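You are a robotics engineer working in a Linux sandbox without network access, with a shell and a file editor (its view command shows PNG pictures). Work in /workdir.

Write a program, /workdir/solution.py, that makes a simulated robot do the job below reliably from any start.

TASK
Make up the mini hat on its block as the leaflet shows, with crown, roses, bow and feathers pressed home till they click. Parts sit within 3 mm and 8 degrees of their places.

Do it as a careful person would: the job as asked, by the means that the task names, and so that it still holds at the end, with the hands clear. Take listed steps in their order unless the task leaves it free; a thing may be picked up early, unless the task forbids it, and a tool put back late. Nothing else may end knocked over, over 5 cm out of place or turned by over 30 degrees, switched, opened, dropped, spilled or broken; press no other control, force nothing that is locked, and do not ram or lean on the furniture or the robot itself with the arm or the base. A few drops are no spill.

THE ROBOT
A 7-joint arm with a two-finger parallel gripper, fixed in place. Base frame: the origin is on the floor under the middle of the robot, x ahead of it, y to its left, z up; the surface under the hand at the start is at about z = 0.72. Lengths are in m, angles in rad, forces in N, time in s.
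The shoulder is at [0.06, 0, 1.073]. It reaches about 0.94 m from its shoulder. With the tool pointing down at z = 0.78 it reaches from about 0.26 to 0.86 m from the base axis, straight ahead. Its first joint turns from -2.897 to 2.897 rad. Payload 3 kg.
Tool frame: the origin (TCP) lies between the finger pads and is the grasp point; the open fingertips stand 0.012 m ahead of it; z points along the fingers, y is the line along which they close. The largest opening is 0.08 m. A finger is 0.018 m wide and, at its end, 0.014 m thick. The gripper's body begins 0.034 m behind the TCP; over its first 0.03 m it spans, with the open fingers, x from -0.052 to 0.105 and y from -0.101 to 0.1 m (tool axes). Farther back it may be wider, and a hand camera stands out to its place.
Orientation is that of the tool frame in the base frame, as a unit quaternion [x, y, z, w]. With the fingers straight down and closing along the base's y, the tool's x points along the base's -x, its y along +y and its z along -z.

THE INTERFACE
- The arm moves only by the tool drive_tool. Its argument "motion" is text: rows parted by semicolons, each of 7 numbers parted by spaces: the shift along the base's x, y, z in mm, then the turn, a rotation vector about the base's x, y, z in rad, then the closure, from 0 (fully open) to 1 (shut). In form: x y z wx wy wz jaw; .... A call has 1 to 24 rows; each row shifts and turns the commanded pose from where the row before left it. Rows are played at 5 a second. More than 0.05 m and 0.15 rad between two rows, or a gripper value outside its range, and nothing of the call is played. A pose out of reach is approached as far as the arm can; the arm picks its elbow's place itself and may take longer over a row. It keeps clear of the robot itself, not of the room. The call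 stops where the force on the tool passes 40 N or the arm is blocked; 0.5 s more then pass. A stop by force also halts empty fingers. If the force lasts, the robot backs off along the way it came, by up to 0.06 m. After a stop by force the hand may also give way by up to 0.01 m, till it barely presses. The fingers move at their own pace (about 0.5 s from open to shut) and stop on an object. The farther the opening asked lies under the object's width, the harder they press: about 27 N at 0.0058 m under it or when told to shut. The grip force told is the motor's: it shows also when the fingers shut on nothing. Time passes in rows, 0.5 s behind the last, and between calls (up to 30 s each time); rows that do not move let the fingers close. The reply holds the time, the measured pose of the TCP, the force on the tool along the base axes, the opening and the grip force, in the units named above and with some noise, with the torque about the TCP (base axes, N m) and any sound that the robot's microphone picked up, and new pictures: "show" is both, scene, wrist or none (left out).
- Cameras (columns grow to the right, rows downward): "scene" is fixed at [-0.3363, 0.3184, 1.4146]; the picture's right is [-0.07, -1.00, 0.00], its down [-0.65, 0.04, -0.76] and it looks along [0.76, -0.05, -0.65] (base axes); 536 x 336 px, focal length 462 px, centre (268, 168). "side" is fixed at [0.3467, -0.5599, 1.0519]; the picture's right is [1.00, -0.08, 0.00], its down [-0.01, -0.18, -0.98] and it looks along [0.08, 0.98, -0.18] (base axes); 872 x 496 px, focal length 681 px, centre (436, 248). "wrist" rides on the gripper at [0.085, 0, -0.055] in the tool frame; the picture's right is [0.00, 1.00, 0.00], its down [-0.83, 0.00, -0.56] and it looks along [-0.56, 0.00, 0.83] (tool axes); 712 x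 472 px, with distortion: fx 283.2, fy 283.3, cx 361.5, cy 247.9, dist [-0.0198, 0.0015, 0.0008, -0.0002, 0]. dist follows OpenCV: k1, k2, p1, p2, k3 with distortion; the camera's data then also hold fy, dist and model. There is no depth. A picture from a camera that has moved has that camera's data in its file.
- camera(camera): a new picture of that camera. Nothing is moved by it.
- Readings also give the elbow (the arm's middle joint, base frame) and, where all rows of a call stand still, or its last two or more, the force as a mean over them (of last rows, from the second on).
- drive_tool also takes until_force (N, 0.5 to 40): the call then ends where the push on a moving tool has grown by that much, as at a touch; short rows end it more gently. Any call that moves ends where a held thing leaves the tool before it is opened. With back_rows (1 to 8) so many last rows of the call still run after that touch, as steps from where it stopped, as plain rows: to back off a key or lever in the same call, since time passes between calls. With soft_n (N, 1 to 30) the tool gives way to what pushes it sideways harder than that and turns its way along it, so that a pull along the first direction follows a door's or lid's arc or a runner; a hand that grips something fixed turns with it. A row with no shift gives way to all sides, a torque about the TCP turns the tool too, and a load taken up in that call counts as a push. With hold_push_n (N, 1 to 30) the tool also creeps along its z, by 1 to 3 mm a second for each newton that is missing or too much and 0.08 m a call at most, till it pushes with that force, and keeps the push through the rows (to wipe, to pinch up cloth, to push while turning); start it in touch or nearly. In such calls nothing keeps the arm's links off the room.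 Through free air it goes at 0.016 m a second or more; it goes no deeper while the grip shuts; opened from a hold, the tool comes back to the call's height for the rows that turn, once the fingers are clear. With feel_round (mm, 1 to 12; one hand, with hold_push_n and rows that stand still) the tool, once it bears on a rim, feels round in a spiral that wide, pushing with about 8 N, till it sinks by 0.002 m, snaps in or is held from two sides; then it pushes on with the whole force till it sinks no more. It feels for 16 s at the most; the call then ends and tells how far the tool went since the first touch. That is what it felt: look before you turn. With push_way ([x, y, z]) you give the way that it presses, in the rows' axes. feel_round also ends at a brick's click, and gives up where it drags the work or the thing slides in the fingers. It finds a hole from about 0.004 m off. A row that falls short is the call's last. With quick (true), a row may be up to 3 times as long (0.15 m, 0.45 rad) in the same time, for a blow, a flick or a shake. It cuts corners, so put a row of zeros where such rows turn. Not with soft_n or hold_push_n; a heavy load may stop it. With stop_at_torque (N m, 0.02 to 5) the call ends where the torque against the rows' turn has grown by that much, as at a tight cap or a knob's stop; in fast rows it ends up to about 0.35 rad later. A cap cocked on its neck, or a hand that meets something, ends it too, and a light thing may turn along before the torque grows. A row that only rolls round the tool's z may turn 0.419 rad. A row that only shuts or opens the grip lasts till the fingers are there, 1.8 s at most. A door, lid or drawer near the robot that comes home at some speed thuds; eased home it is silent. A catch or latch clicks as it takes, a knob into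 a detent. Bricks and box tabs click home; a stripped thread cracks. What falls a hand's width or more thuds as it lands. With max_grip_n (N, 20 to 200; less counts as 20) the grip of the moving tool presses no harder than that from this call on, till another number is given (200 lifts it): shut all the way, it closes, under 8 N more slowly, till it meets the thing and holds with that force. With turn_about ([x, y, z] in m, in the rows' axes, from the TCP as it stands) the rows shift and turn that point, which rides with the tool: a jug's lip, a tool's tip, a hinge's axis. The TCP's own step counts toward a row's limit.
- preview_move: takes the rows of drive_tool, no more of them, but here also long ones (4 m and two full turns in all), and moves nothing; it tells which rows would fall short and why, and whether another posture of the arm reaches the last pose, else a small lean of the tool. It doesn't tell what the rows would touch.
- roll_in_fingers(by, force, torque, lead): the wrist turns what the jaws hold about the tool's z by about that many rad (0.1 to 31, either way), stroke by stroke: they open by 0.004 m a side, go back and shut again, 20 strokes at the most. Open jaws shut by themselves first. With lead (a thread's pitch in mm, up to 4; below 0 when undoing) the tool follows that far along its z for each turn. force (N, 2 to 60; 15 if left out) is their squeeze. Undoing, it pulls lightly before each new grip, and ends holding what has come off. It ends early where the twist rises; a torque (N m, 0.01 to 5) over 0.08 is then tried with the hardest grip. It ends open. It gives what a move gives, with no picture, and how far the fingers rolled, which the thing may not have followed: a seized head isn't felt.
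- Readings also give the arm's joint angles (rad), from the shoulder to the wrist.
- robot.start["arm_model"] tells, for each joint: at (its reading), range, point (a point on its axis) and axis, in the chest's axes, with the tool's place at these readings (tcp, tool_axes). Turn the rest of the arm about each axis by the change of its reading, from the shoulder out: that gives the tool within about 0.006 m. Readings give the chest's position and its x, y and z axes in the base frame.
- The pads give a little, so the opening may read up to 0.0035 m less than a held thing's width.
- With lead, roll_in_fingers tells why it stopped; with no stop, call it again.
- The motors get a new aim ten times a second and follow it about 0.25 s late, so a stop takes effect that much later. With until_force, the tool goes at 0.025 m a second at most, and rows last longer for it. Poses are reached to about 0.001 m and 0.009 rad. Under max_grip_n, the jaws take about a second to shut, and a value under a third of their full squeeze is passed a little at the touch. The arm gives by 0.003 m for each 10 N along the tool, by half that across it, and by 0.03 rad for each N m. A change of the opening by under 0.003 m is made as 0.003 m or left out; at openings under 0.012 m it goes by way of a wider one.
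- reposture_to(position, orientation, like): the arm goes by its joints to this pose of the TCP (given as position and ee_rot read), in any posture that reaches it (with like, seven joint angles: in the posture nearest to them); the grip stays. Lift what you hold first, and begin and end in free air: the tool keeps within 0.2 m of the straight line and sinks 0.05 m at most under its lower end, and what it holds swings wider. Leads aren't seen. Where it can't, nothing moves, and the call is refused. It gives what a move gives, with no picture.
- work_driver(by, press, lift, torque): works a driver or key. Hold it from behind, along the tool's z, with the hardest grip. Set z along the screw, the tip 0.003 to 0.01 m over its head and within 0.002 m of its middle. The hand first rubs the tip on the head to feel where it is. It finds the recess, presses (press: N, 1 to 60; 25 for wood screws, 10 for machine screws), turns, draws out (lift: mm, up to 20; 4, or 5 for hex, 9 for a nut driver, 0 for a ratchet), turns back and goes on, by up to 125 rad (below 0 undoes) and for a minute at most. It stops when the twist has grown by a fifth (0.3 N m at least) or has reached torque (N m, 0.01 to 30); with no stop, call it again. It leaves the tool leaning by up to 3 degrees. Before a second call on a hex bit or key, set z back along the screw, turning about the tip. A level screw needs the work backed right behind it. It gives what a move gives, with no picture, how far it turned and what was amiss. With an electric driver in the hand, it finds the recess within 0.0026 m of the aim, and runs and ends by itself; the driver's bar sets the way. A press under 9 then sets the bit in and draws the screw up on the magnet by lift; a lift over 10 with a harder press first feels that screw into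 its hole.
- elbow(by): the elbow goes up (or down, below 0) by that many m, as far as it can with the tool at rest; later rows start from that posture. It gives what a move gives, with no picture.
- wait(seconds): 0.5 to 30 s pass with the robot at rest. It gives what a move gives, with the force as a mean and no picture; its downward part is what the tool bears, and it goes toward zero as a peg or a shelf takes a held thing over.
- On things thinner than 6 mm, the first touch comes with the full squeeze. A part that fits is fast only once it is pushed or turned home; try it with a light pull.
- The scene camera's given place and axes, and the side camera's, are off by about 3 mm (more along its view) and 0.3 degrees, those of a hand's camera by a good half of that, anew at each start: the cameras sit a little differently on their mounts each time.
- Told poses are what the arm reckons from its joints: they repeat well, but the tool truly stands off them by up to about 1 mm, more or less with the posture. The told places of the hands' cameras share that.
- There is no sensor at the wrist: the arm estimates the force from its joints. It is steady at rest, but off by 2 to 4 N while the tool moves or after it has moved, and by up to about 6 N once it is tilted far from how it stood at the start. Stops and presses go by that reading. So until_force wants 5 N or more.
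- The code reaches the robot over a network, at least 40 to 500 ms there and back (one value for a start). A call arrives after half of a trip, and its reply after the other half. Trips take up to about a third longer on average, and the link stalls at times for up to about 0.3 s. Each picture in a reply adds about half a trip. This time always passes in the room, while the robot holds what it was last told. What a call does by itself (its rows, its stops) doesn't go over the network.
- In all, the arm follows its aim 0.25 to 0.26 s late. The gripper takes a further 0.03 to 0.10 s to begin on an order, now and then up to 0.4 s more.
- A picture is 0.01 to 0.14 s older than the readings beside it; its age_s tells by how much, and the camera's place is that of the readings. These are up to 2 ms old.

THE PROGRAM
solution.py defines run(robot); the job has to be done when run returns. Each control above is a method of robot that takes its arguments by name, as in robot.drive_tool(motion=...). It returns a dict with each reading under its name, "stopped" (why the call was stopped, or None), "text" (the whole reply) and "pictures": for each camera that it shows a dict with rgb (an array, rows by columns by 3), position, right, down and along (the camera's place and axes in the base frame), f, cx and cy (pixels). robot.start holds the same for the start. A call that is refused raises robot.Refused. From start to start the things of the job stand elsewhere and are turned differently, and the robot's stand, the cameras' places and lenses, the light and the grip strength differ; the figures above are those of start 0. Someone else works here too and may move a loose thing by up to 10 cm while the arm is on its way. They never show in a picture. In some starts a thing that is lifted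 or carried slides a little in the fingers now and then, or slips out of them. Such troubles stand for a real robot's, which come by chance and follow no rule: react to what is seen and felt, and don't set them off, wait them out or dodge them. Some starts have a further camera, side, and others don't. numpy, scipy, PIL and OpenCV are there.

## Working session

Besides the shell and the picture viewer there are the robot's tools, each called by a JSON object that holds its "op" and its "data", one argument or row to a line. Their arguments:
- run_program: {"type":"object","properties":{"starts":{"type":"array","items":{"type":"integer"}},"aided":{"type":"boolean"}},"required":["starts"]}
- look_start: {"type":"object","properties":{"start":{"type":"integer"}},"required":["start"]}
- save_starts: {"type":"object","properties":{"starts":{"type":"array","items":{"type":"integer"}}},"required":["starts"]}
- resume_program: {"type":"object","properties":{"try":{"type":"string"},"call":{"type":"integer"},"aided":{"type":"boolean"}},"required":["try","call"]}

Start 0 reads:
t: 0.0
position: [0.4748, 0.1004, 1.0321]
ee_rot: [0.0, 1.0, 0.0, 0.0]
ft_force: [0.0, 0.0, 0.0]
ft_torque: [0.0, 0.0, 0.0]
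finger_gap: 0.08
finger_force: 0.0
joint angles: [0.222, -0.316, 0.016, 2.519, 0.005, 0.941, 0.232]
elbow: [0.0401, -0.003, 1.399]
chest position: [-0.0, -0.0, 1.073]
chest axes: [[1.0, 0.0002, 0.0], [-0.0002, 1.0, 0.0], [0.0, 0.0, 1.0]]
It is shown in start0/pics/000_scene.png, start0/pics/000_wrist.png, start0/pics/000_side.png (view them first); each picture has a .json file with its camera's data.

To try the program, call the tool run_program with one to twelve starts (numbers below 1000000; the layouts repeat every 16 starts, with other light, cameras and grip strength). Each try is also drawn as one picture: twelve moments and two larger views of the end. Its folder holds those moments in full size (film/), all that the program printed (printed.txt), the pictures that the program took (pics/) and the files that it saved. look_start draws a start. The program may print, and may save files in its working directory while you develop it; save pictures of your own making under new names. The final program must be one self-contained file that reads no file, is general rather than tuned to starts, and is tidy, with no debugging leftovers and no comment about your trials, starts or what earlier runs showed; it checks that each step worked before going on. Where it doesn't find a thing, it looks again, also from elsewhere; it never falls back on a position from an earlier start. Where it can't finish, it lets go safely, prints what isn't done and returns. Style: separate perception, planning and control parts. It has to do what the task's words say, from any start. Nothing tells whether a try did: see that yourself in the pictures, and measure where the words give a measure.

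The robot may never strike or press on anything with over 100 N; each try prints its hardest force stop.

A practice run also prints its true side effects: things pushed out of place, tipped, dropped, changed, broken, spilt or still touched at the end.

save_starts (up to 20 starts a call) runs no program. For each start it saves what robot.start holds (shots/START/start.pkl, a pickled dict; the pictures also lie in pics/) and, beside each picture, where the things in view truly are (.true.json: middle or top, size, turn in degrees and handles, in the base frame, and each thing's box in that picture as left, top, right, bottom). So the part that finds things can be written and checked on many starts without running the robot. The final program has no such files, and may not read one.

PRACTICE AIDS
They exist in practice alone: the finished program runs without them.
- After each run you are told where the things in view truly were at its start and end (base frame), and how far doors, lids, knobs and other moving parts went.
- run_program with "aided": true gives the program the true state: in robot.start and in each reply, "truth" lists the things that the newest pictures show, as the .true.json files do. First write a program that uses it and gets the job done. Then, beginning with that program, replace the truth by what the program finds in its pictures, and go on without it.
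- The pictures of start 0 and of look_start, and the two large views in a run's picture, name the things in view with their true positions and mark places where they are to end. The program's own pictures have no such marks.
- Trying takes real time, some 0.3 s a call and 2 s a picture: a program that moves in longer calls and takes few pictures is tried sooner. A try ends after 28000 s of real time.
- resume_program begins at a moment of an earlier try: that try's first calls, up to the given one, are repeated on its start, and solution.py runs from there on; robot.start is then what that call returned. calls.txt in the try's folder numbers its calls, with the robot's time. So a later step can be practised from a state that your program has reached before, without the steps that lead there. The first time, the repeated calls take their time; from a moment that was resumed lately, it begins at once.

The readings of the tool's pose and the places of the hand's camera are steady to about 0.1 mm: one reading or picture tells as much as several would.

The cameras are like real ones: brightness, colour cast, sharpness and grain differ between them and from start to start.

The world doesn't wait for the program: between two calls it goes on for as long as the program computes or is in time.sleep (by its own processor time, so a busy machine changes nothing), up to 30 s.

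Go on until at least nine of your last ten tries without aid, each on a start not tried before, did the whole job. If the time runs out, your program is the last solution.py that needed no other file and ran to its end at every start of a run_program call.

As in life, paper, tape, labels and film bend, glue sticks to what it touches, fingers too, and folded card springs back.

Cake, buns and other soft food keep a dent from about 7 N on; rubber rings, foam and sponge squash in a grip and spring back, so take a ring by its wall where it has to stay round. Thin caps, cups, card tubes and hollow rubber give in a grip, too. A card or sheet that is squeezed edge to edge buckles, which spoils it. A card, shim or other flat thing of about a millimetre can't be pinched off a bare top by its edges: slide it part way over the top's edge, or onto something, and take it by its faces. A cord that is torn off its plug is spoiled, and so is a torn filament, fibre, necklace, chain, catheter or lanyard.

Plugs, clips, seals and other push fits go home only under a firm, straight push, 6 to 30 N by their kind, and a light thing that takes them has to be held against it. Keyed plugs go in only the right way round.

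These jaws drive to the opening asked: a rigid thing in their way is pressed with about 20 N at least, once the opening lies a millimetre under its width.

```bash
cd /workdir; ls -laR . | head -50; cat start0/pics/*.json; nproc; python3 -c "import cv2, scipy, numpy; print(cv2.__version__, scipy.__version__, numpy.__version__)"
```

```text
.:
total 16
drwxr-xr-x  4 agent agent 4096 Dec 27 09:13 .
drwxr-xr-x 22 root  root  4096 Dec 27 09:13 ..
drwxr-xr-x  2 agent agent 4096 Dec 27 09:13 pics
drwxr-xr-x  3 agent agent 4096 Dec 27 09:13 start0

./pics:
total 8
drwxr-xr-x 2 agent agent 4096 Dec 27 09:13 .
drwxr-xr-x 4 agent agent 4096 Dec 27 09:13 ..

./start0:
total 12
drwxr-xr-x 3 agent agent 4096 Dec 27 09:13 .
drwxr-xr-x 4 agent agent 4096 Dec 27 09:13 ..
drwxr-xr-x 2 agent agent 4096 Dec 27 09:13 pics

./start0/pics:
total 1272
drwxr-xr-x 2 agent agent   4096 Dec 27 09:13 .
drwxr-xr-x 3 agent agent   4096 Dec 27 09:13 ..
-rw-r--r-- 1 agent agent    199 Jan  1  1970 000_scene.json
-rw-r--r-- 1 agent agent 307576 Jan  1  1970 000_scene.png
-rw-r--r-- 1 agent agent    197 Jan  1  1970 000_side.json
-rw-r--r-- 1 agent agent 565103 Jan  1  1970 000_side.png
-rw-r--r-- 1 agent agent    274 Jan  1  1970 000_wrist.json
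-rw-r--r-- 1 agent agent 405160 Jan  1  1970 000_wrist.png
{"position": [-0.3363, 0.3184, 1.4146], "right": [-0.067, -0.9978, 0.0], "down": [-0.6501, 0.0436, -0.7586], "along": [0.7569, -0.0508, -0.6516], "f": 461.6, "cx": 268.0, "cy": 168.0, "age_s": 0.029}{"position": [0.3467, -0.5599, 1.0519], "right": [0.9969, -0.0789, 0.0], "down": [-0.014, -0.1767, -0.9842], "along": [0.0776, 0.9811, -0.1772], "f": 681.4, "cx": 436.0, "cy": 248.0, "age_s": 0.02}{"position": [0.3901, 0.1001, 1.0873], "right": [-0.0024, 1.0, -0.0004], "down": [0.8263, 0.0022, 0.5633], "along": [0.5633, 0.001, -0.8263], "f": 283.2, "cx": 361.5, "cy": 247.9, "fy": 283.3, "dist": [-0.0198, 0.0015, 0.0008, -0.0002, 0], "model": "radial", "age_s": 0.039}2
4.12.0 1.16.1 2.3.5
```

View /workdir/start0/pics/000_scene.png

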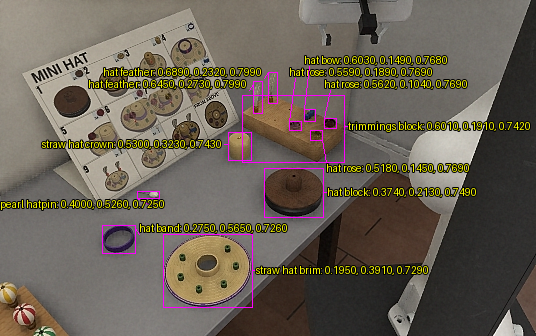

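View /workdir/start0/pics/000_wrist.png

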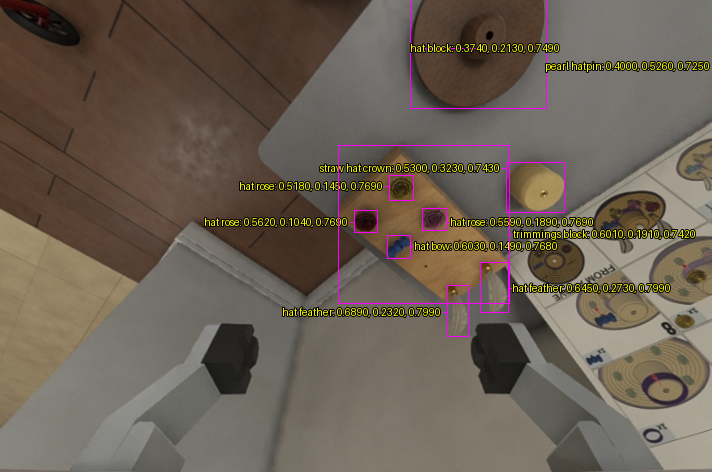

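View /workdir/start0/pics/000_side.png

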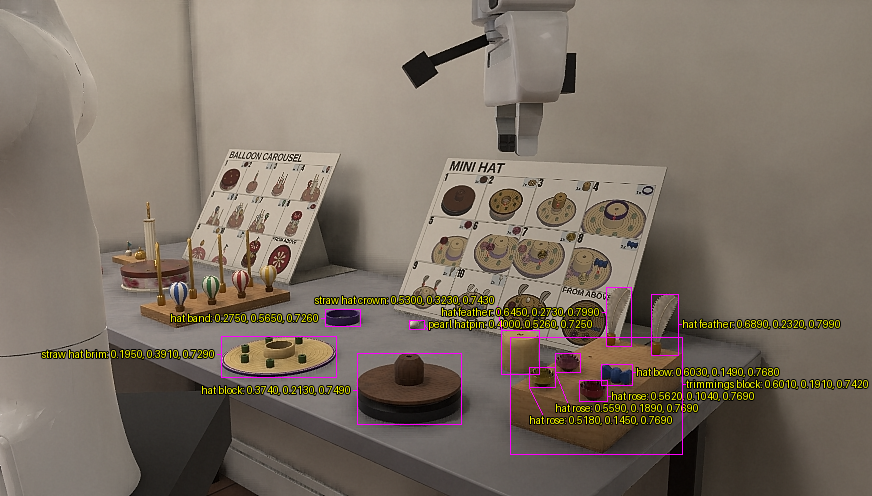

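{"op": "save_starts", "data": {
  "starts": [0,1,2,3,4,5,6,7,8,9,10,11,12,13,14,15]
}}

```text
shots/0: start.pkl, pics/000_scene.true.json, pics/000_wrist.true.json, pics/000_side.true.json
shots/1: start.pkl, pics/000_scene.true.json, pics/000_wrist.true.json, pics/000_side.true.json
shots/2: start.pkl, pics/000_scene.true.json, pics/000_wrist.true.json, pics/000_side.true.json
shots/3: start.pkl, pics/000_scene.true.json, pics/000_wrist.true.json, pics/000_side.true.json
shots/4: start.pkl, pics/000_scene.true.json, pics/000_wrist.true.json, pics/000_side.true.json
shots/5: start.pkl, pics/000_scene.true.json, pics/000_wrist.true.json, pics/000_side.true.json
shots/6: start.pkl, pics/000_scene.true.json, pics/000_wrist.true.json, pics/000_side.true.json
shots/7: start.pkl, pics/000_scene.true.json, pics/000_wrist.true.json, pics/000_side.true.json
shots/8: start.pkl, pics/000_scene.true.json, pics/000_wrist.true.json, pics/000_side.true.json
shots/9: start.pkl, pics/000_scene.true.json, pics/000_wrist.true.json, pics/000_side.true.json
shots/10: start.pkl, pics/000_scene.true.json, pics/000_wrist.true.json, pics/000_side.true.json
shots/11: start.pkl, pics/000_scene.true.json, pics/000_wrist.true.json, pics/000_side.true.json
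shots/12: start.pkl, pics/000_scene.true.json, pics/000_wrist.true.json, pics/000_side.true.json
shots/13: start.pkl, pics/000_scene.true.json, pics/000_wrist.true.json, pics/000_side.true.json
shots/14: start.pkl, pics/000_scene.true.json, pics/000_wrist.true.json, pics/000_side.true.json
shots/15: start.pkl, pics/000_scene.true.json, pics/000_wrist.true.json, pics/000_side.true.json
```

```bash
cd /workdir; ls -R shots | head -40; ls pics | head; cat shots/0/pics/*scene*.true.json
```

```text
shots:
0
1
10
11
12
13
14
15
2
3
4
5
6
7
8
9

shots/0:
pics
start.pkl

shots/0/pics:
000_scene.json
000_scene.png
000_scene.true.json
000_side.json
000_side.png
000_side.true.json
000_wrist.json
000_wrist.png
000_wrist.true.json

shots/1:
pics
start.pkl

shots/1/pics:
000_scene.json
000_scene.png
{"time_s": 0.0, "things": [{"name": "hat block", "centre": [0.374, 0.213, 0.749], "size": [0.124, 0.124, 0.058], "yaw": -43.0, "tilt": 0, "foot_top_z": [0.72, 0.778], "box": [264, 168, 323, 217]}, {"name": "straw hat brim", "centre": [0.195, 0.391, 0.729], "size": [0.16, 0.16, 0.018], "yaw": -80.0, "tilt": 0, "foot_top_z": [0.72, 0.738], "box": [163, 234, 252, 307]}, {"name": "hat band", "centre": [0.275, 0.565, 0.726], "size": [0.058, 0.058, 0.013], "yaw": 63.0, "tilt": 0, "foot_top_z": [0.72, 0.733], "box": [102, 225, 135, 253]}, {"name": "pearl hatpin", "centre": [0.4, 0.526, 0.725], "size": [0.015, 0.015, 0.055], "yaw": -23.0, "tilt": 82, "foot_top_z": [0.712, 0.738], "box": [137, 191, 159, 198]}, {"name": "straw hat crown", "centre": [0.53, 0.323, 0.743], "size": [0.051, 0.051, 0.046], "yaw": -170.0, "tilt": 0, "foot_top_z": [0.72, 0.766], "box": [228, 132, 251, 160]}, {"name": "hat feather", "centre": [0.645, 0.273, 0.799], "size": [0.033, 0.012, 0.089], "yaw": -43.0, "tilt": 0, "foot_top_z":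 [0.755, 0.844], "box": [253, 81, 262, 113]}, {"name": "hat rose", "centre": [0.562, 0.104, 0.769], "size": [0.027, 0.027, 0.028], "yaw": -43.0, "tilt": 0, "foot_top_z": [0.755, 0.783], "box": [324, 118, 336, 128]}, {"name": "hat rose", "centre": [0.559, 0.189, 0.769], "size": [0.027, 0.027, 0.028], "yaw": -43.0, "tilt": 0, "foot_top_z": [0.755, 0.783], "box": [289, 121, 301, 130]}, {"name": "hat rose", "centre": [0.518, 0.145, 0.769], "size": [0.027, 0.027, 0.028], "yaw": -43.0, "tilt": 0, "foot_top_z": [0.755, 0.783], "box": [310, 130, 322, 140]}, {"name": "hat bow", "centre": [0.603, 0.149, 0.768], "size": [0.033, 0.012, 0.026], "yaw": -43.0, "tilt": 0, "foot_top_z": [0.755, 0.781], "box": [304, 109, 315, 121]}, {"name": "hat feather", "centre": [0.689, 0.232, 0.799], "size": [0.033, 0.012, 0.089], "yaw": -43.0, "tilt": 0, "foot_top_z": [0.755, 0.844], "box": [268, 72, 277, 103]}, {"name": "trimmings block", "centre": [0.601, 0.191, 0.742], "size": [0.11, 0.23, 0.044], "yaw": -43.0, "tilt": 0, "foot_top_z": [0.72, 0.764], "box": [242, 95, 344, 162]}]}
```

```bash
cd /workdir; cat > dump.py <<'E'
import pickle, json, glob, numpy as np
for s in range(16):
    st=pickle.load(open(f'shots/{s}/start.pkl','rb'))
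    print('==',s, st['position'], st['ee_rot'], {k:(v['rgb'].shape, round(v['f'])) for k,v in st['pictures'].items()})
    th={}
    for f in glob.glob(f'shots/{s}/pics/*.true.json'):
        for t in json.load(open(f))['things']:
            th[(t['name'],tuple(t['centre']))]=t
    for k in sorted(th):
        t=th[k]; print('   ',t['name'],t['centre'],t['size'],t['yaw'],t['tilt'],t['foot_top_z'], {a:b for a,b in t.items() if a not in('name','centre','size','yaw','tilt','foot_top_z','box')})
st=pickle.load(open(f'shots/0/start.pkl','rb'))
for k,v in st.items():
    if k!='pictures': print(k,v)
print({k:v for k,v in st['pictures']['wrist'].items() if k!='rgb'})
E
python3 dump.py
```

```text
== 0 [0.4748, 0.1004, 1.0321] [0.0, 1.0, 0.0, 0.0] {'scene': ((336, 536, 3), 462), 'wrist': ((472, 712, 3), 283), 'side': ((496, 872, 3), 681)}
    hat band [0.275, 0.565, 0.726] [0.058, 0.058, 0.013] 63.0 0 [0.72, 0.733] {}
    hat block [0.374, 0.213, 0.749] [0.124, 0.124, 0.058] -43.0 0 [0.72, 0.778] {}
    hat bow [0.603, 0.149, 0.768] [0.033, 0.012, 0.026] -43.0 0 [0.755, 0.781] {}
    hat feather [0.645, 0.273, 0.799] [0.033, 0.012, 0.089] -43.0 0 [0.755, 0.844] {}
    hat feather [0.689, 0.232, 0.799] [0.033, 0.012, 0.089] -43.0 0 [0.755, 0.844] {}
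    hat rose [0.518, 0.145, 0.769] [0.027, 0.027, 0.028] -43.0 0 [0.755, 0.783] {}
    hat rose [0.559, 0.189, 0.769] [0.027, 0.027, 0.028] -43.0 0 [0.755, 0.783] {}
    hat rose [0.562, 0.104, 0.769] [0.027, 0.027, 0.028] -43.0 0 [0.755, 0.783] {}
    pearl hatpin [0.4, 0.526, 0.725] [0.015, 0.015, 0.055] -23.0 82 [0.712, 0.738] {}
    straw hat brim [0.195, 0.391, 0.729] [0.16, 0.16, 0.018] -80.0 0 [0.72, 0.738] {}
    straw hat crown [0.53, 0.323, 0.743] [0.051, 0.051, 0.046] -170.0 0 [0.72, 0.766] {}
    trimmings block [0.601, 0.191, 0.742] [0.11, 0.23, 0.044] -43.0 0 [0.72, 0.764] {}
== 1 [0.368, 0.3159, 1.0329] [0.0, 1.0, 0.0, 0.0] {'scene': ((336, 536, 3), 462), 'wrist': ((472, 712, 3), 283), 'side': ((496, 872, 3), 681)}
    hat band [0.282, 0.736, 0.726] [0.058, 0.058, 0.013] -78.0 0 [0.72, 0.733] {}
    hat block [0.425, 0.431, 0.749] [0.124, 0.124, 0.058] -3.0 0 [0.72, 0.778] {}
    hat bow [0.566, 0.244, 0.768] [0.033, 0.012, 0.026] -46.0 0 [0.755, 0.781] {}
    hat feather [0.617, 0.365, 0.799] [0.033, 0.012, 0.089] -46.0 0 [0.755, 0.844] {}
    hat feather [0.658, 0.322, 0.799] [0.033, 0.012, 0.089] -46.0 0 [0.755, 0.844] {}
    hat rose [0.482, 0.246, 0.769] [0.027, 0.027, 0.028] -46.0 0 [0.755, 0.783] {}
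    hat rose [0.523, 0.202, 0.769] [0.027, 0.027, 0.028] -46.0 0 [0.755, 0.783] {}
    hat rose [0.525, 0.287, 0.769] [0.027, 0.027, 0.028] -46.0 0 [0.755, 0.783] {}
    mini hat leaflet [0.559, 0.621, 0.853] [0.42, 0.193, 0.265] -46.0 0 [0.72, 0.985] {}
    pearl hatpin [0.376, 0.264, 0.725] [0.015, 0.015, 0.055] 114.0 82 [0.712, 0.738] {}
    straw hat brim [0.207, 0.518, 0.729] [0.16, 0.16, 0.018] 65.0 0 [0.72, 0.738] {}
    straw hat crown [0.309, 0.311, 0.743] [0.051, 0.051, 0.046] 33.0 0 [0.72, 0.766] {}
    trimmings block [0.567, 0.286, 0.742] [0.11, 0.23, 0.044] -46.0 0 [0.72, 0.764] {}
== 2 [0.4673, 0.1351, 0.9969] [0.0, 1.0, 0.0, 0.002] {'scene': ((336, 536, 3), 403), 'wrist': ((472, 712, 3), 283), 'side': ((496, 872, 3), 681)}
    hat band [0.122, 0.494, 0.726] [0.058, 0.058, 0.013] 72.0 0 [0.72, 0.733] {}
    hat block [0.316, 0.468, 0.749] [0.124, 0.124, 0.058] -165.0 0 [0.72, 0.778] {}
    hat bow [0.441, 0.302, 0.768] [0.033, 0.012, 0.026] -50.0 0 [0.755, 0.781] {}
    hat feather [0.498, 0.42, 0.799] [0.033, 0.012, 0.089] -50.0 0 [0.755, 0.844] {}
    hat feather [0.537, 0.374, 0.799] [0.033, 0.012, 0.089] -50.0 0 [0.755, 0.844] {}
    hat rose [0.356, 0.309, 0.769] [0.027, 0.027, 0.028] -50.0 0 [0.755, 0.783] {}
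    hat rose [0.395, 0.263, 0.769] [0.027, 0.027, 0.028] -50.0 0 [0.755, 0.783] {}
    hat rose [0.402, 0.348, 0.769] [0.027, 0.027, 0.028] -50.0 0 [0.755, 0.783] {}
    pearl hatpin [0.229, 0.315, 0.725] [0.015, 0.015, 0.055] 39.0 82 [0.712, 0.738] {}
    straw hat brim [0.046, 0.618, 0.729] [0.16, 0.16, 0.018] -139.0 0 [0.72, 0.738] {}
    straw hat crown [0.185, 0.388, 0.743] [0.051, 0.051, 0.046] 73.0 0 [0.72, 0.766] {}
    trimmings block [0.444, 0.344, 0.742] [0.11, 0.23, 0.044] -50.0 0 [0.72, 0.764] {}
== 3 [0.5089, 0.234, 0.9814] [-0.001, 1.0, 0.0, 0.001] {'scene': ((336, 536, 3), 429), 'wrist': ((472, 712, 3), 283), 'side': ((496, 872, 3), 681)}
    hat band [0.28, 0.34, 0.726] [0.058, 0.058, 0.013] -177.0 0 [0.72, 0.733] {}
    hat block [0.446, 0.291, 0.749] [0.124, 0.124, 0.058] 160.0 0 [0.72, 0.778] {}
    hat bow [0.567, 0.12, 0.768] [0.033, 0.012, 0.026] -42.0 0 [0.755, 0.781] {}
    hat feather [0.607, 0.245, 0.799] [0.033, 0.012, 0.089] -42.0 0 [0.755, 0.844] {}
    hat feather [0.652, 0.205, 0.799] [0.033, 0.012, 0.089] -42.0 0 [0.755, 0.844] {}
    hat rose [0.482, 0.115, 0.769] [0.027, 0.027, 0.028] -42.0 0 [0.755, 0.783] {}
    hat rose [0.522, 0.16, 0.769] [0.027, 0.027, 0.028] -42.0 0 [0.755, 0.783] {}
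    hat rose [0.527, 0.075, 0.769] [0.027, 0.027, 0.028] -42.0 0 [0.755, 0.783] {}
    mini hat leaflet [0.596, 0.532, 0.853] [0.42, 0.193, 0.265] -45.0 0 [0.72, 0.985] {}
    pearl hatpin [0.54, 0.381, 0.725] [0.015, 0.015, 0.055] 144.0 82 [0.712, 0.738] {}
    straw hat brim [0.158, 0.485, 0.729] [0.16, 0.16, 0.018] 160.0 0 [0.72, 0.738] {}
    straw hat crown [0.344, 0.441, 0.743] [0.051, 0.051, 0.046] -12.0 0 [0.72, 0.766] {}
    trimmings block [0.564, 0.163, 0.742] [0.11, 0.23, 0.044] -42.0 0 [0.72, 0.764] {}
== 4 [0.0044, 0.385, 0.9757] [0.0, 1.0, 0.0, -0.001] {'scene': ((336, 536, 3), 369), 'wrist': ((472, 712, 3), 283), 'side': ((496, 872, 3), 681)}
    brass pole [-0.076, 0.733, 0.788] [0.013, 0.013, 0.122] -45.0 0 [0.727, 0.849] {}
    brass pole [-0.033, 0.776, 0.788] [0.013, 0.013, 0.122] -45.0 0 [0.727, 0.849] {}
    hat band [0.257, 0.692, 0.726] [0.058, 0.058, 0.013] -168.0 0 [0.72, 0.733] {}
    hat block [0.362, 0.442, 0.749] [0.124, 0.124, 0.058] 82.0 0 [0.72, 0.778] {}
    hat bow [0.503, 0.259, 0.768] [0.033, 0.012, 0.026] -41.0 0 [0.755, 0.781] {}
    hat feather [0.542, 0.384, 0.799] [0.033, 0.012, 0.089] -41.0 0 [0.755, 0.844] {}
    hat feather [0.587, 0.345, 0.799] [0.033, 0.012, 0.089] -41.0 0 [0.755, 0.844] {}
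    hat rose [0.418, 0.253, 0.769] [0.027, 0.027, 0.028] -41.0 0 [0.755, 0.783] {}
    hat rose [0.458, 0.298, 0.769] [0.027, 0.027, 0.028] -41.0 0 [0.755, 0.783] {}
    hat rose [0.464, 0.213, 0.769] [0.027, 0.027, 0.028] -41.0 0 [0.755, 0.783] {}
    little balloon [-0.032, 0.689, 0.763] [0.031, 0.031, 0.05] -45.0 0 [0.738, 0.788] {}
    little balloon [0.01, 0.732, 0.763] [0.031, 0.031, 0.05] -45.0 0 [0.738, 0.788] {}
    little balloon [0.053, 0.774, 0.763] [0.031, 0.031, 0.05] -45.0 0 [0.738, 0.788] {}
    pearl hatpin [0.551, 0.194, 0.725] [0.015, 0.015, 0.055] -65.0 82 [0.712, 0.738] {}
    straw hat brim [0.155, 0.55, 0.729] [0.16, 0.16, 0.018] -90.0 0 [0.72, 0.738] {}
    straw hat crown [0.287, 0.317, 0.743] [0.051, 0.051, 0.046] -145.0 0 [0.72, 0.766] {}
== 5 [0.398, 0.1479, 0.98] [0.0, 1.0, 0.0, -0.001] {'scene': ((336, 536, 3), 358), 'wrist': ((472, 712, 3), 283), 'side': ((496, 872, 3), 681)}
    hat band [0.022, 0.6, 0.726] [0.058, 0.058, 0.013] 105.0 0 [0.72, 0.733] {}
    hat block [0.194, 0.453, 0.749] [0.124, 0.124, 0.058] 126.0 0 [0.72, 0.778] {}
    hat bow [0.454, 0.533, 0.768] [0.033, 0.012, 0.026] 22.0 0 [0.755, 0.781] {}
    hat feather [0.361, 0.625, 0.799] [0.033, 0.012, 0.089] 22.0 0 [0.755, 0.844] {}
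    hat feather [0.416, 0.647, 0.799] [0.033, 0.012, 0.089] 22.0 0 [0.755, 0.844] {}
    hat rose [0.398, 0.511, 0.769] [0.027, 0.027, 0.028] 22.0 0 [0.755, 0.783] {}
    hat rose [0.42, 0.455, 0.769] [0.027, 0.027, 0.028] 22.0 0 [0.755, 0.783] {}
    hat rose [0.476, 0.477, 0.769] [0.027, 0.027, 0.028] 22.0 0 [0.755, 0.783] {}
    pearl hatpin [0.308, 0.378, 0.725] [0.015, 0.015, 0.055] -28.0 82 [0.712, 0.738] {}
    straw hat brim [-0.032, 0.419, 0.729] [0.16, 0.16, 0.018] 19.0 0 [0.72, 0.738] {}
    straw hat crown [0.249, 0.596, 0.743] [0.051, 0.051, 0.046] 56.0 0 [0.72, 0.766] {}
== 6 [0.5338, 0.0868, 0.9781] [0.0, 1.0, 0.0, 0.0] {'scene': ((336, 536, 3), 431), 'wrist': ((472, 712, 3), 283), 'side': ((496, 872, 3), 675)}
    hat band [0.658, 0.221, 0.726] [0.058, 0.058, 0.013] -73.0 0 [0.72, 0.733] {}
    hat block [0.457, -0.017, 0.749] [0.124, 0.124, 0.058] 89.0 0 [0.72, 0.778] {}
    hat bow [0.566, -0.215, 0.768] [0.033, 0.012, 0.026] -78.0 0 [0.755, 0.781] {}
    hat feather [0.672, -0.139, 0.799] [0.033, 0.012, 0.089] -78.0 0 [0.755, 0.844] {}
    hat feather [0.685, -0.198, 0.799] [0.033, 0.012, 0.089] -78.0 0 [0.755, 0.844] {}
    hat rose [0.495, -0.169, 0.769] [0.027, 0.027, 0.028] -78.0 0 [0.755, 0.783] {}
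    hat rose [0.507, -0.228, 0.769] [0.027, 0.027, 0.028] -78.0 0 [0.755, 0.783] {}
    hat rose [0.554, -0.157, 0.769] [0.027, 0.027, 0.028] -78.0 0 [0.755, 0.783] {}
    mini hat leaflet [0.843, 0.04, 0.853] [0.42, 0.193, 0.265] -91.0 0 [0.72, 0.985] {}
    pearl hatpin [0.673, 0.005, 0.725] [0.015, 0.015, 0.055] 5.0 82 [0.712, 0.738] {}
    straw hat brim [0.483, 0.339, 0.729] [0.16, 0.16, 0.018] 60.0 0 [0.72, 0.738] {}
    straw hat crown [0.629, 0.115, 0.743] [0.051, 0.051, 0.046] -92.0 0 [0.72, 0.766] {}
    trimmings block [0.589, -0.18, 0.742] [0.11, 0.23, 0.044] -78.0 0 [0.72, 0.764] {}
== 7 [0.2328, 0.3185, 1.037] [-0.001, 1.0, 0.0, 0.0] {'scene': ((336, 536, 3), 424), 'wrist': ((472, 712, 3), 283), 'side': ((496, 872, 3), 681)}
    hat band [0.387, 0.744, 0.726] [0.058, 0.058, 0.013] -93.0 0 [0.72, 0.733] {}
    hat block [0.377, 0.398, 0.749] [0.124, 0.124, 0.058] 132.0 0 [0.72, 0.778] {}
    hat bow [0.604, 0.201, 0.768] [0.033, 0.012, 0.026] -24.0 0 [0.755, 0.781] {}
    hat feather [0.604, 0.332, 0.799] [0.033, 0.012, 0.089] -24.0 0 [0.755, 0.844] {}
    hat feather [0.659, 0.308, 0.799] [0.033, 0.012, 0.089] -24.0 0 [0.755, 0.844] {}
    hat rose [0.525, 0.17, 0.769] [0.027, 0.027, 0.028] -24.0 0 [0.755, 0.783] {}
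    hat rose [0.55, 0.225, 0.769] [0.027, 0.027, 0.028] -24.0 0 [0.755, 0.783] {}
    hat rose [0.58, 0.146, 0.769] [0.027, 0.027, 0.028] -24.0 0 [0.755, 0.783] {}
    pearl hatpin [0.407, 0.293, 0.725] [0.015, 0.015, 0.055] 115.0 82 [0.712, 0.738] {}
    straw hat brim [0.218, 0.556, 0.729] [0.16, 0.16, 0.018] 54.0 0 [0.72, 0.738] {}
    straw hat crown [0.489, 0.537, 0.743] [0.051, 0.051, 0.046] -49.0 0 [0.72, 0.766] {}
== 8 [0.4462, 0.0618, 1.0465] [0.0, 1.0, 0.0, 0.0] {'scene': ((336, 536, 3), 399), 'wrist': ((472, 712, 3), 283), 'side': ((496, 872, 3), 681)}
    hat band [0.293, 0.715, 0.726] [0.058, 0.058, 0.013] 165.0 0 [0.72, 0.733] {}
    hat block [0.429, 0.314, 0.749] [0.124, 0.124, 0.058] -166.0 0 [0.72, 0.778] {}
    hat bow [0.597, 0.197, 0.768] [0.033, 0.012, 0.026] -53.0 0 [0.755, 0.781] {}
    hat feather [0.66, 0.312, 0.799] [0.033, 0.012, 0.089] -53.0 0 [0.755, 0.844] {}
    hat feather [0.697, 0.264, 0.799] [0.033, 0.012, 0.089] -53.0 0 [0.755, 0.844] {}
    hat rose [0.513, 0.209, 0.769] [0.027, 0.027, 0.028] -53.0 0 [0.755, 0.783] {}
    hat rose [0.549, 0.161, 0.769] [0.027, 0.027, 0.028] -53.0 0 [0.755, 0.783] {}
    hat rose [0.561, 0.245, 0.769] [0.027, 0.027, 0.028] -53.0 0 [0.755, 0.783] {}
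    pearl hatpin [0.474, 0.094, 0.725] [0.015, 0.015, 0.055] -122.0 82 [0.712, 0.738] {}
    straw hat brim [0.212, 0.423, 0.729] [0.16, 0.16, 0.018] 31.0 0 [0.72, 0.738] {}
    straw hat crown [0.342, 0.529, 0.743] [0.051, 0.051, 0.046] -64.0 0 [0.72, 0.766] {}
    trimmings block [0.603, 0.239, 0.742] [0.11, 0.23, 0.044] -53.0 0 [0.72, 0.764] {}
== 9 [-0.2304, 0.5104, 0.9776] [0.0, 1.0, 0.0, 0.0] {'scene': ((336, 536, 3), 462), 'wrist': ((472, 712, 3), 283), 'side': ((496, 872, 3), 681)}
    brass pole [-0.372, 0.565, 0.788] [0.013, 0.013, 0.122] 0.0 0 [0.727, 0.849] {}
    brass pole [-0.372, 0.625, 0.788] [0.013, 0.013, 0.122] 0.0 0 [0.727, 0.849] {}
    hat band [0.102, 0.529, 0.726] [0.058, 0.058, 0.013] 131.0 0 [0.72, 0.733] {}
    hat block [0.089, 0.654, 0.749] [0.124, 0.124, 0.058] -180.0 0 [0.72, 0.778] {}
    hat bow [0.376, 0.592, 0.768] [0.033, 0.012, 0.026] 13.0 0 [0.755, 0.781] {}
    hat feather [0.297, 0.697, 0.799] [0.033, 0.012, 0.089] 13.0 0 [0.755, 0.844] {}
    hat feather [0.355, 0.711, 0.799] [0.033, 0.012, 0.089] 13.0 0 [0.755, 0.844] {}
    hat rose [0.317, 0.579, 0.769] [0.027, 0.027, 0.028] 13.0 0 [0.755, 0.783] {}
    hat rose [0.331, 0.52, 0.769] [0.027, 0.027, 0.028] 13.0 0 [0.755, 0.783] {}
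    hat rose [0.389, 0.534, 0.769] [0.027, 0.027, 0.028] 13.0 0 [0.755, 0.783] {}
    little balloon [-0.31, 0.565, 0.763] [0.031, 0.031, 0.05] 0.0 0 [0.738, 0.788] {}
    little balloon [-0.31, 0.625, 0.763] [0.031, 0.031, 0.05] 0.0 0 [0.738, 0.788] {}
    little balloon [-0.31, 0.685, 0.763] [0.031, 0.031, 0.05] 0.0 0 [0.738, 0.788] {}
    pearl hatpin [0.337, 0.795, 0.725] [0.015, 0.015, 0.055] 66.0 82 [0.712, 0.738] {}
    straw hat brim [-0.104, 0.616, 0.729] [0.16, 0.16, 0.018] -28.0 0 [0.72, 0.738] {}
    straw hat crown [0.206, 0.559, 0.743] [0.051, 0.051, 0.046] 66.0 0 [0.72, 0.766] {}
== 10 [0.5052, 0.2104, 1.0468] [0.0, 1.0, 0.0, 0.0] {'scene': ((336, 536, 3), 411), 'wrist': ((472, 712, 3), 283), 'side': ((496, 872, 3), 681)}
    hat band [0.185, 0.644, 0.726] [0.058, 0.058, 0.013] -71.0 0 [0.72, 0.733] {}
    hat block [0.229, 0.363, 0.749] [0.124, 0.124, 0.058] 42.0 0 [0.72, 0.778] {}
    hat bow [0.406, 0.286, 0.768] [0.033, 0.012, 0.026] -46.0 0 [0.755, 0.781] {}
    hat feather [0.456, 0.407, 0.799] [0.033, 0.012, 0.089] -46.0 0 [0.755, 0.844] {}
    hat feather [0.498, 0.363, 0.799] [0.033, 0.012, 0.089] -46.0 0 [0.755, 0.844] {}
    hat rose [0.321, 0.288, 0.769] [0.027, 0.027, 0.028] -46.0 0 [0.755, 0.783] {}
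    hat rose [0.362, 0.244, 0.769] [0.027, 0.027, 0.028] -46.0 0 [0.755, 0.783] {}
    hat rose [0.364, 0.329, 0.769] [0.027, 0.027, 0.028] -46.0 0 [0.755, 0.783] {}
    pearl hatpin [0.411, 0.524, 0.725] [0.015, 0.015, 0.055] -145.0 82 [0.712, 0.738] {}
    straw hat brim [0.075, 0.528, 0.729] [0.16, 0.16, 0.018] 62.0 0 [0.72, 0.738] {}
    straw hat crown [0.367, 0.452, 0.743] [0.051, 0.051, 0.046] -118.0 0 [0.72, 0.766] {}
    trimmings block [0.407, 0.328, 0.742] [0.11, 0.23, 0.044] -46.0 0 [0.72, 0.764] {}
== 11 [0.1246, 0.4847, 1.0232] [0.0, 1.0, 0.0, 0.0] {'scene': ((336, 536, 3), 462), 'wrist': ((472, 712, 3), 283), 'side': ((496, 872, 3), 681)}
    brass pole [0.03, 0.698, 0.788] [0.013, 0.013, 0.122] -45.0 0 [0.727, 0.849] {}
    brass pole [0.073, 0.74, 0.788] [0.013, 0.013, 0.122] -45.0 0 [0.727, 0.849] {}
    hat band [0.527, 0.515, 0.726] [0.058, 0.058, 0.013] 125.0 0 [0.72, 0.733] {}
    hat block [0.431, 0.328, 0.749] [0.124, 0.124, 0.058] -75.0 0 [0.72, 0.778] {}
    hat bow [0.617, 0.167, 0.768] [0.033, 0.012, 0.026] -36.0 0 [0.755, 0.781] {}
    hat feather [0.645, 0.294, 0.799] [0.033, 0.012, 0.089] -36.0 0 [0.755, 0.844] {}
    hat feather [0.694, 0.259, 0.799] [0.033, 0.012, 0.089] -36.0 0 [0.755, 0.844] {}
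    hat rose [0.533, 0.154, 0.769] [0.027, 0.027, 0.028] -36.0 0 [0.755, 0.783] {}
    hat rose [0.568, 0.202, 0.769] [0.027, 0.027, 0.028] -36.0 0 [0.755, 0.783] {}
    hat rose [0.581, 0.118, 0.769] [0.027, 0.027, 0.028] -36.0 0 [0.755, 0.783] {}
    little balloon [0.074, 0.654, 0.763] [0.031, 0.031, 0.05] -45.0 0 [0.738, 0.788] {}
    little balloon [0.117, 0.697, 0.763] [0.031, 0.031, 0.05] -45.0 0 [0.738, 0.788] {}
    little balloon [0.159, 0.739, 0.763] [0.031, 0.031, 0.05] -45.0 0 [0.738, 0.788] {}
    pearl hatpin [0.714, 0.362, 0.725] [0.015, 0.015, 0.055] -97.0 82 [0.712, 0.738] {}
    straw hat brim [0.295, 0.498, 0.729] [0.16, 0.16, 0.018] -51.0 0 [0.72, 0.738] {}
    straw hat crown [0.282, 0.684, 0.743] [0.051, 0.051, 0.046] 74.0 0 [0.72, 0.766] {}
== 12 [0.4362, 0.2113, 0.9985] [-0.001, 1.0, -0.001, 0.0] {'scene': ((336, 536, 3), 462), 'wrist': ((472, 712, 3), 283), 'side': ((496, 872, 3), 681)}
    hat band [0.635, 0.473, 0.726] [0.058, 0.058, 0.013] -19.0 0 [0.72, 0.733] {}
    hat block [0.468, 0.465, 0.749] [0.124, 0.124, 0.058] -92.0 0 [0.72, 0.778] {}
    hat bow [0.442, 0.186, 0.768] [0.033, 0.012, 0.026] -108.0 0 [0.755, 0.781] {}
    hat feather [0.555, 0.143, 0.799] [0.033, 0.012, 0.089] -108.0 0 [0.755, 0.844] {}
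    hat feather [0.573, 0.2, 0.799] [0.033, 0.012, 0.089] -108.0 0 [0.755, 0.844] {}
    hat rose [0.385, 0.204, 0.769] [0.027, 0.027, 0.028] -108.0 0 [0.755, 0.783] {}
    hat rose [0.403, 0.262, 0.769] [0.027, 0.027, 0.028] -108.0 0 [0.755, 0.783] {}
    hat rose [0.461, 0.243, 0.769] [0.027, 0.027, 0.028] -108.0 0 [0.755, 0.783] {}
    mini hat leaflet [0.793, 0.377, 0.853] [0.42, 0.193, 0.265] -92.0 0 [0.72, 0.985] {}
    pearl hatpin [0.64, 0.316, 0.725] [0.015, 0.015, 0.055] 160.0 82 [0.712, 0.738] {}
    straw hat brim [0.556, 0.719, 0.729] [0.16, 0.16, 0.018] -7.0 0 [0.72, 0.738] {}
    straw hat crown [0.375, 0.61, 0.743] [0.051, 0.051, 0.046] 63.0 0 [0.72, 0.766] {}
    trimmings block [0.48, 0.206, 0.742] [0.11, 0.23, 0.044] -108.0 0 [0.72, 0.764] {}
== 13 [0.1596, 0.4046, 1.0478] [0.0, 1.0, 0.0, 0.0] {'scene': ((336, 536, 3), 416), 'wrist': ((472, 712, 3), 283), 'side': ((496, 872, 3), 681)}
    brass pole [0.066, 0.663, 0.788] [0.013, 0.013, 0.122] -45.0 0 [0.727, 0.849] {}
    brass pole [0.108, 0.705, 0.788] [0.013, 0.013, 0.122] -45.0 0 [0.727, 0.849] {}
    hat band [0.393, 0.62, 0.726] [0.058, 0.058, 0.013] -99.0 0 [0.72, 0.733] {}
    hat block [0.529, 0.336, 0.749] [0.124, 0.124, 0.058] 113.0 0 [0.72, 0.778] {}
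    hat bow [0.674, 0.15, 0.768] [0.033, 0.012, 0.026] -39.0 0 [0.755, 0.781] {}
    hat feather [0.709, 0.277, 0.799] [0.033, 0.012, 0.089] -39.0 0 [0.755, 0.844] {}
    hat feather [0.756, 0.239, 0.799] [0.033, 0.012, 0.089] -39.0 0 [0.755, 0.844] {}
    hat rose [0.59, 0.141, 0.769] [0.027, 0.027, 0.028] -39.0 0 [0.755, 0.783] {}
    hat rose [0.628, 0.188, 0.769] [0.027, 0.027, 0.028] -39.0 0 [0.755, 0.783] {}
    hat rose [0.636, 0.104, 0.769] [0.027, 0.027, 0.028] -39.0 0 [0.755, 0.783] {}
    little balloon [0.109, 0.619, 0.763] [0.031, 0.031, 0.05] -45.0 0 [0.738, 0.788] {}
    little balloon [0.152, 0.661, 0.763] [0.031, 0.031, 0.05] -45.0 0 [0.738, 0.788] {}
    little balloon [0.194, 0.704, 0.763] [0.031, 0.031, 0.05] -45.0 0 [0.738, 0.788] {}
    pearl hatpin [0.799, 0.259, 0.725] [0.015, 0.015, 0.055] -156.0 82 [0.712, 0.738] {}
    straw hat brim [0.273, 0.527, 0.729] [0.16, 0.16, 0.018] 136.0 0 [0.72, 0.738] {}
    straw hat crown [0.646, 0.394, 0.743] [0.051, 0.051, 0.046] 141.0 0 [0.72, 0.766] {}
== 14 [0.3502, 0.4363, 1.0637] [0.0, 1.0, 0.0, 0.0] {'scene': ((336, 536, 3), 390), 'wrist': ((472, 712, 3), 283), 'side': ((496, 872, 3), 681)}
    brass pole [0.136, 0.663, 0.788] [0.013, 0.013, 0.122] -45.0 0 [0.727, 0.849] {}
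    hat band [0.522, 0.527, 0.726] [0.058, 0.058, 0.013] 48.0 0 [0.72, 0.733] {}
    hat block [0.582, 0.368, 0.749] [0.124, 0.124, 0.058] -116.0 0 [0.72, 0.778] {}
    hat bow [0.692, 0.133, 0.768] [0.033, 0.012, 0.026] -48.0 0 [0.755, 0.781] {}
    hat feather [0.745, 0.253, 0.799] [0.033, 0.012, 0.089] -48.0 0 [0.755, 0.844] {}
    hat feather [0.786, 0.209, 0.799] [0.033, 0.012, 0.089] -48.0 0 [0.755, 0.844] {}
    hat rose [0.607, 0.138, 0.769] [0.027, 0.027, 0.028] -48.0 0 [0.755, 0.783] {}
    hat rose [0.647, 0.093, 0.769] [0.027, 0.027, 0.028] -48.0 0 [0.755, 0.783] {}
    hat rose [0.652, 0.178, 0.769] [0.027, 0.027, 0.028] -48.0 0 [0.755, 0.783] {}
    little balloon [0.18, 0.619, 0.763] [0.031, 0.031, 0.05] -45.0 0 [0.738, 0.788] {}
    little balloon [0.223, 0.661, 0.763] [0.031, 0.031, 0.05] -45.0 0 [0.738, 0.788] {}
    little balloon [0.265, 0.704, 0.763] [0.031, 0.031, 0.05] -45.0 0 [0.738, 0.788] {}
    little balloon [0.308, 0.746, 0.763] [0.031, 0.031, 0.05] -45.0 0 [0.738, 0.788] {}
    pearl hatpin [0.816, 0.162, 0.725] [0.015, 0.015, 0.055] 176.0 82 [0.712, 0.738] {}
    straw hat brim [0.355, 0.467, 0.729] [0.16, 0.16, 0.018] -43.0 0 [0.72, 0.738] {}
    straw hat crown [0.732, 0.395, 0.743] [0.051, 0.051, 0.046] 149.0 0 [0.72, 0.766] {}
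== 15 [0.5007, -0.0148, 1.0279] [0.001, 1.0, 0.0, 0.0] {'scene': ((336, 536, 3), 462), 'wrist': ((472, 712, 3), 283), 'side': ((496, 872, 3), 681)}
    hat band [0.22, 0.705, 0.726] [0.058, 0.058, 0.013] -167.0 0 [0.72, 0.733] {}
    hat block [0.39, 0.35, 0.749] [0.124, 0.124, 0.058] 140.0 0 [0.72, 0.778] {}
    hat bow [0.5, 0.198, 0.768] [0.033, 0.012, 0.026] -59.0 0 [0.755, 0.781] {}
    hat feather [0.575, 0.305, 0.799] [0.033, 0.012, 0.089] -59.0 0 [0.755, 0.844] {}
    hat feather [0.606, 0.253, 0.799] [0.033, 0.012, 0.089] -59.0 0 [0.755, 0.844] {}
    hat rose [0.417, 0.218, 0.769] [0.027, 0.027, 0.028] -59.0 0 [0.755, 0.783] {}
    hat rose [0.448, 0.167, 0.769] [0.027, 0.027, 0.028] -59.0 0 [0.755, 0.783] {}
    hat rose [0.469, 0.249, 0.769] [0.027, 0.027, 0.028] -59.0 0 [0.755, 0.783] {}
    pearl hatpin [0.545, 0.435, 0.725] [0.015, 0.015, 0.055] -122.0 82 [0.712, 0.738] {}
    straw hat brim [0.201, 0.482, 0.729] [0.16, 0.16, 0.018] -122.0 0 [0.72, 0.738] {}
    straw hat crown [0.337, 0.591, 0.743] [0.051, 0.051, 0.046] -47.0 0 [0.72, 0.766] {}
    trimmings block [0.51, 0.239, 0.742] [0.11, 0.23, 0.044] -59.0 0 [0.72, 0.764] {}
stopped None
text t: 0.0
position: [0.4748, 0.1004, 1.0321]
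ee_rot: [0.0, 1.0, 0.0, 0.0]
ft_force: [0.0, 0.0, 0.0]
ft_torque: [0.0, 0.0, 0.0]
finger_gap: 0.08
finger_force: 0.0
joint angles: [0.222, -0.316, 0.016, 2.519, 0.005, 0.941, 0.232]
elbow: [0.0401, -0.003, 1.399]
chest position: [-0.0, -0.0, 1.073]
chest axes: [[1.0, 0.0002, 0.0], [-0.0002, 1.0, 0.0], [0.0, 0.0, 1.0]]
t 0.0
position [0.4748, 0.1004, 1.0321]
ee_rot [0.0, 1.0, 0.0, 0.0]
ft_force [0.0, 0.0, 0.0]
ft_torque [0.0, 0.0, 0.0]
finger_gap 0.08
finger_force 0.0
joint angles [0.222, -0.316, 0.016, 2.519, 0.005, 0.941, 0.232]
elbow [0.0401, -0.003, 1.399]
chest position [-0.0, -0.0, 1.073]
chest axes [[1.0, 0.0002, 0.0], [-0.0002, 1.0, 0.0], [0.0, 0.0, 1.0]]
arm_model {'at': [0.22096, -0.31643, 0.01623, 2.51799, 0.00593, 0.94003, 0.23265], 'range': [[-2.86234, 2.86234], [-1.72788, 1.72788], [-2.86234, 2.86234], [0.10472, 3.03687], [-2.86234, 2.86234], [-0.57596, 3.12414], [-3.64774, 2.07694]], 'point': [[0.06, 0.0, 0.0], [0.06, 0.0, 0.0], [-0.0359, -0.0215, 0.3003], [0.0403, -0.0031, 0.326], [0.3892, 0.0802, 0.1661], [0.3892, 0.0802, 0.1661], [0.4748, 0.1004, 0.0591]], 'axis': [[0.0, 0.0, 1.0], [-0.2191, 0.9757, 0.0], [-0.3036, -0.0682, 0.9504], [-0.2341, 0.9722, -0.0051], [0.7858, 0.1862, -0.5899], [-0.2307, 0.973, -0.0002], [-0.0001, -0.0002, -1.0]], 'slides': [False, False, False, False, False, False, False], 'tcp': [0.4748, 0.1004, -0.0409], 'tool_axes': [[-1.0, -0.0002, 0.0001], [-0.0002, 1.0, -0.0002], [-0.0001, -0.0002, -1.0]]}
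{'position': array([0.3901, 0.1001, 1.0873]), 'right': array([-2.4e-03,  1.0e+00, -4.0e-04]), 'down': array([0.8263, 0.0022, 0.5633]), 'along': array([ 0.5633,  0.001 , -0.8263]), 'f': 283.2, 'cx': 361.5, 'cy': 247.9, 'fy': 283.3, 'dist': array([-0.0198,  0.0015,  0.0008, -0.0002,  0.    ]), 'model': 'radial', 'age_s': 0.039}
```

```bash
cd /workdir; mkdir -p tmp; cat > mont.py <<'E'
import pickle, numpy as np, cv2
for cam,n in (('scene',4),('side',2),('wrist',2)):
    ims=[]
    for s in range(16):
        st=pickle.load(open(f'shots/{s}/start.pkl','rb'))
        im=st['pictures'][cam]['rgb'][:,:,::-1].copy()
        cv2.putText(im,str(s),(5,25),0,1,(0,255,0),2)
        ims.append(im)
    H=max(i.shape[0] for i in ims);W=max(i.shape[1] for i in ims)
    ims=[np.pad(i,((0,H-i.shape[0]),(0,W-i.shape[1]),(0,0))) for i in ims]
    if cam=='scene':
        for p in range(2):
            x=ims[p*8:p*8+8]+[np.zeros_like(ims[0])]
            cv2.imwrite(f'tmp/m_{cam}{p}.png',np.vstack([np.hstack(x[r*3:r*3+3]) for r in range(3)]))
    else:
        for p in range(4):
            x=ims[p*4:p*4+4]
            cv2.imwrite(f'tmp/m_{cam}{p}.png',np.vstack([np.hstack(x[r*2:r*2+2]) for r in range(2)]))
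E
python3 mont.py
```

```text
(no output)
```

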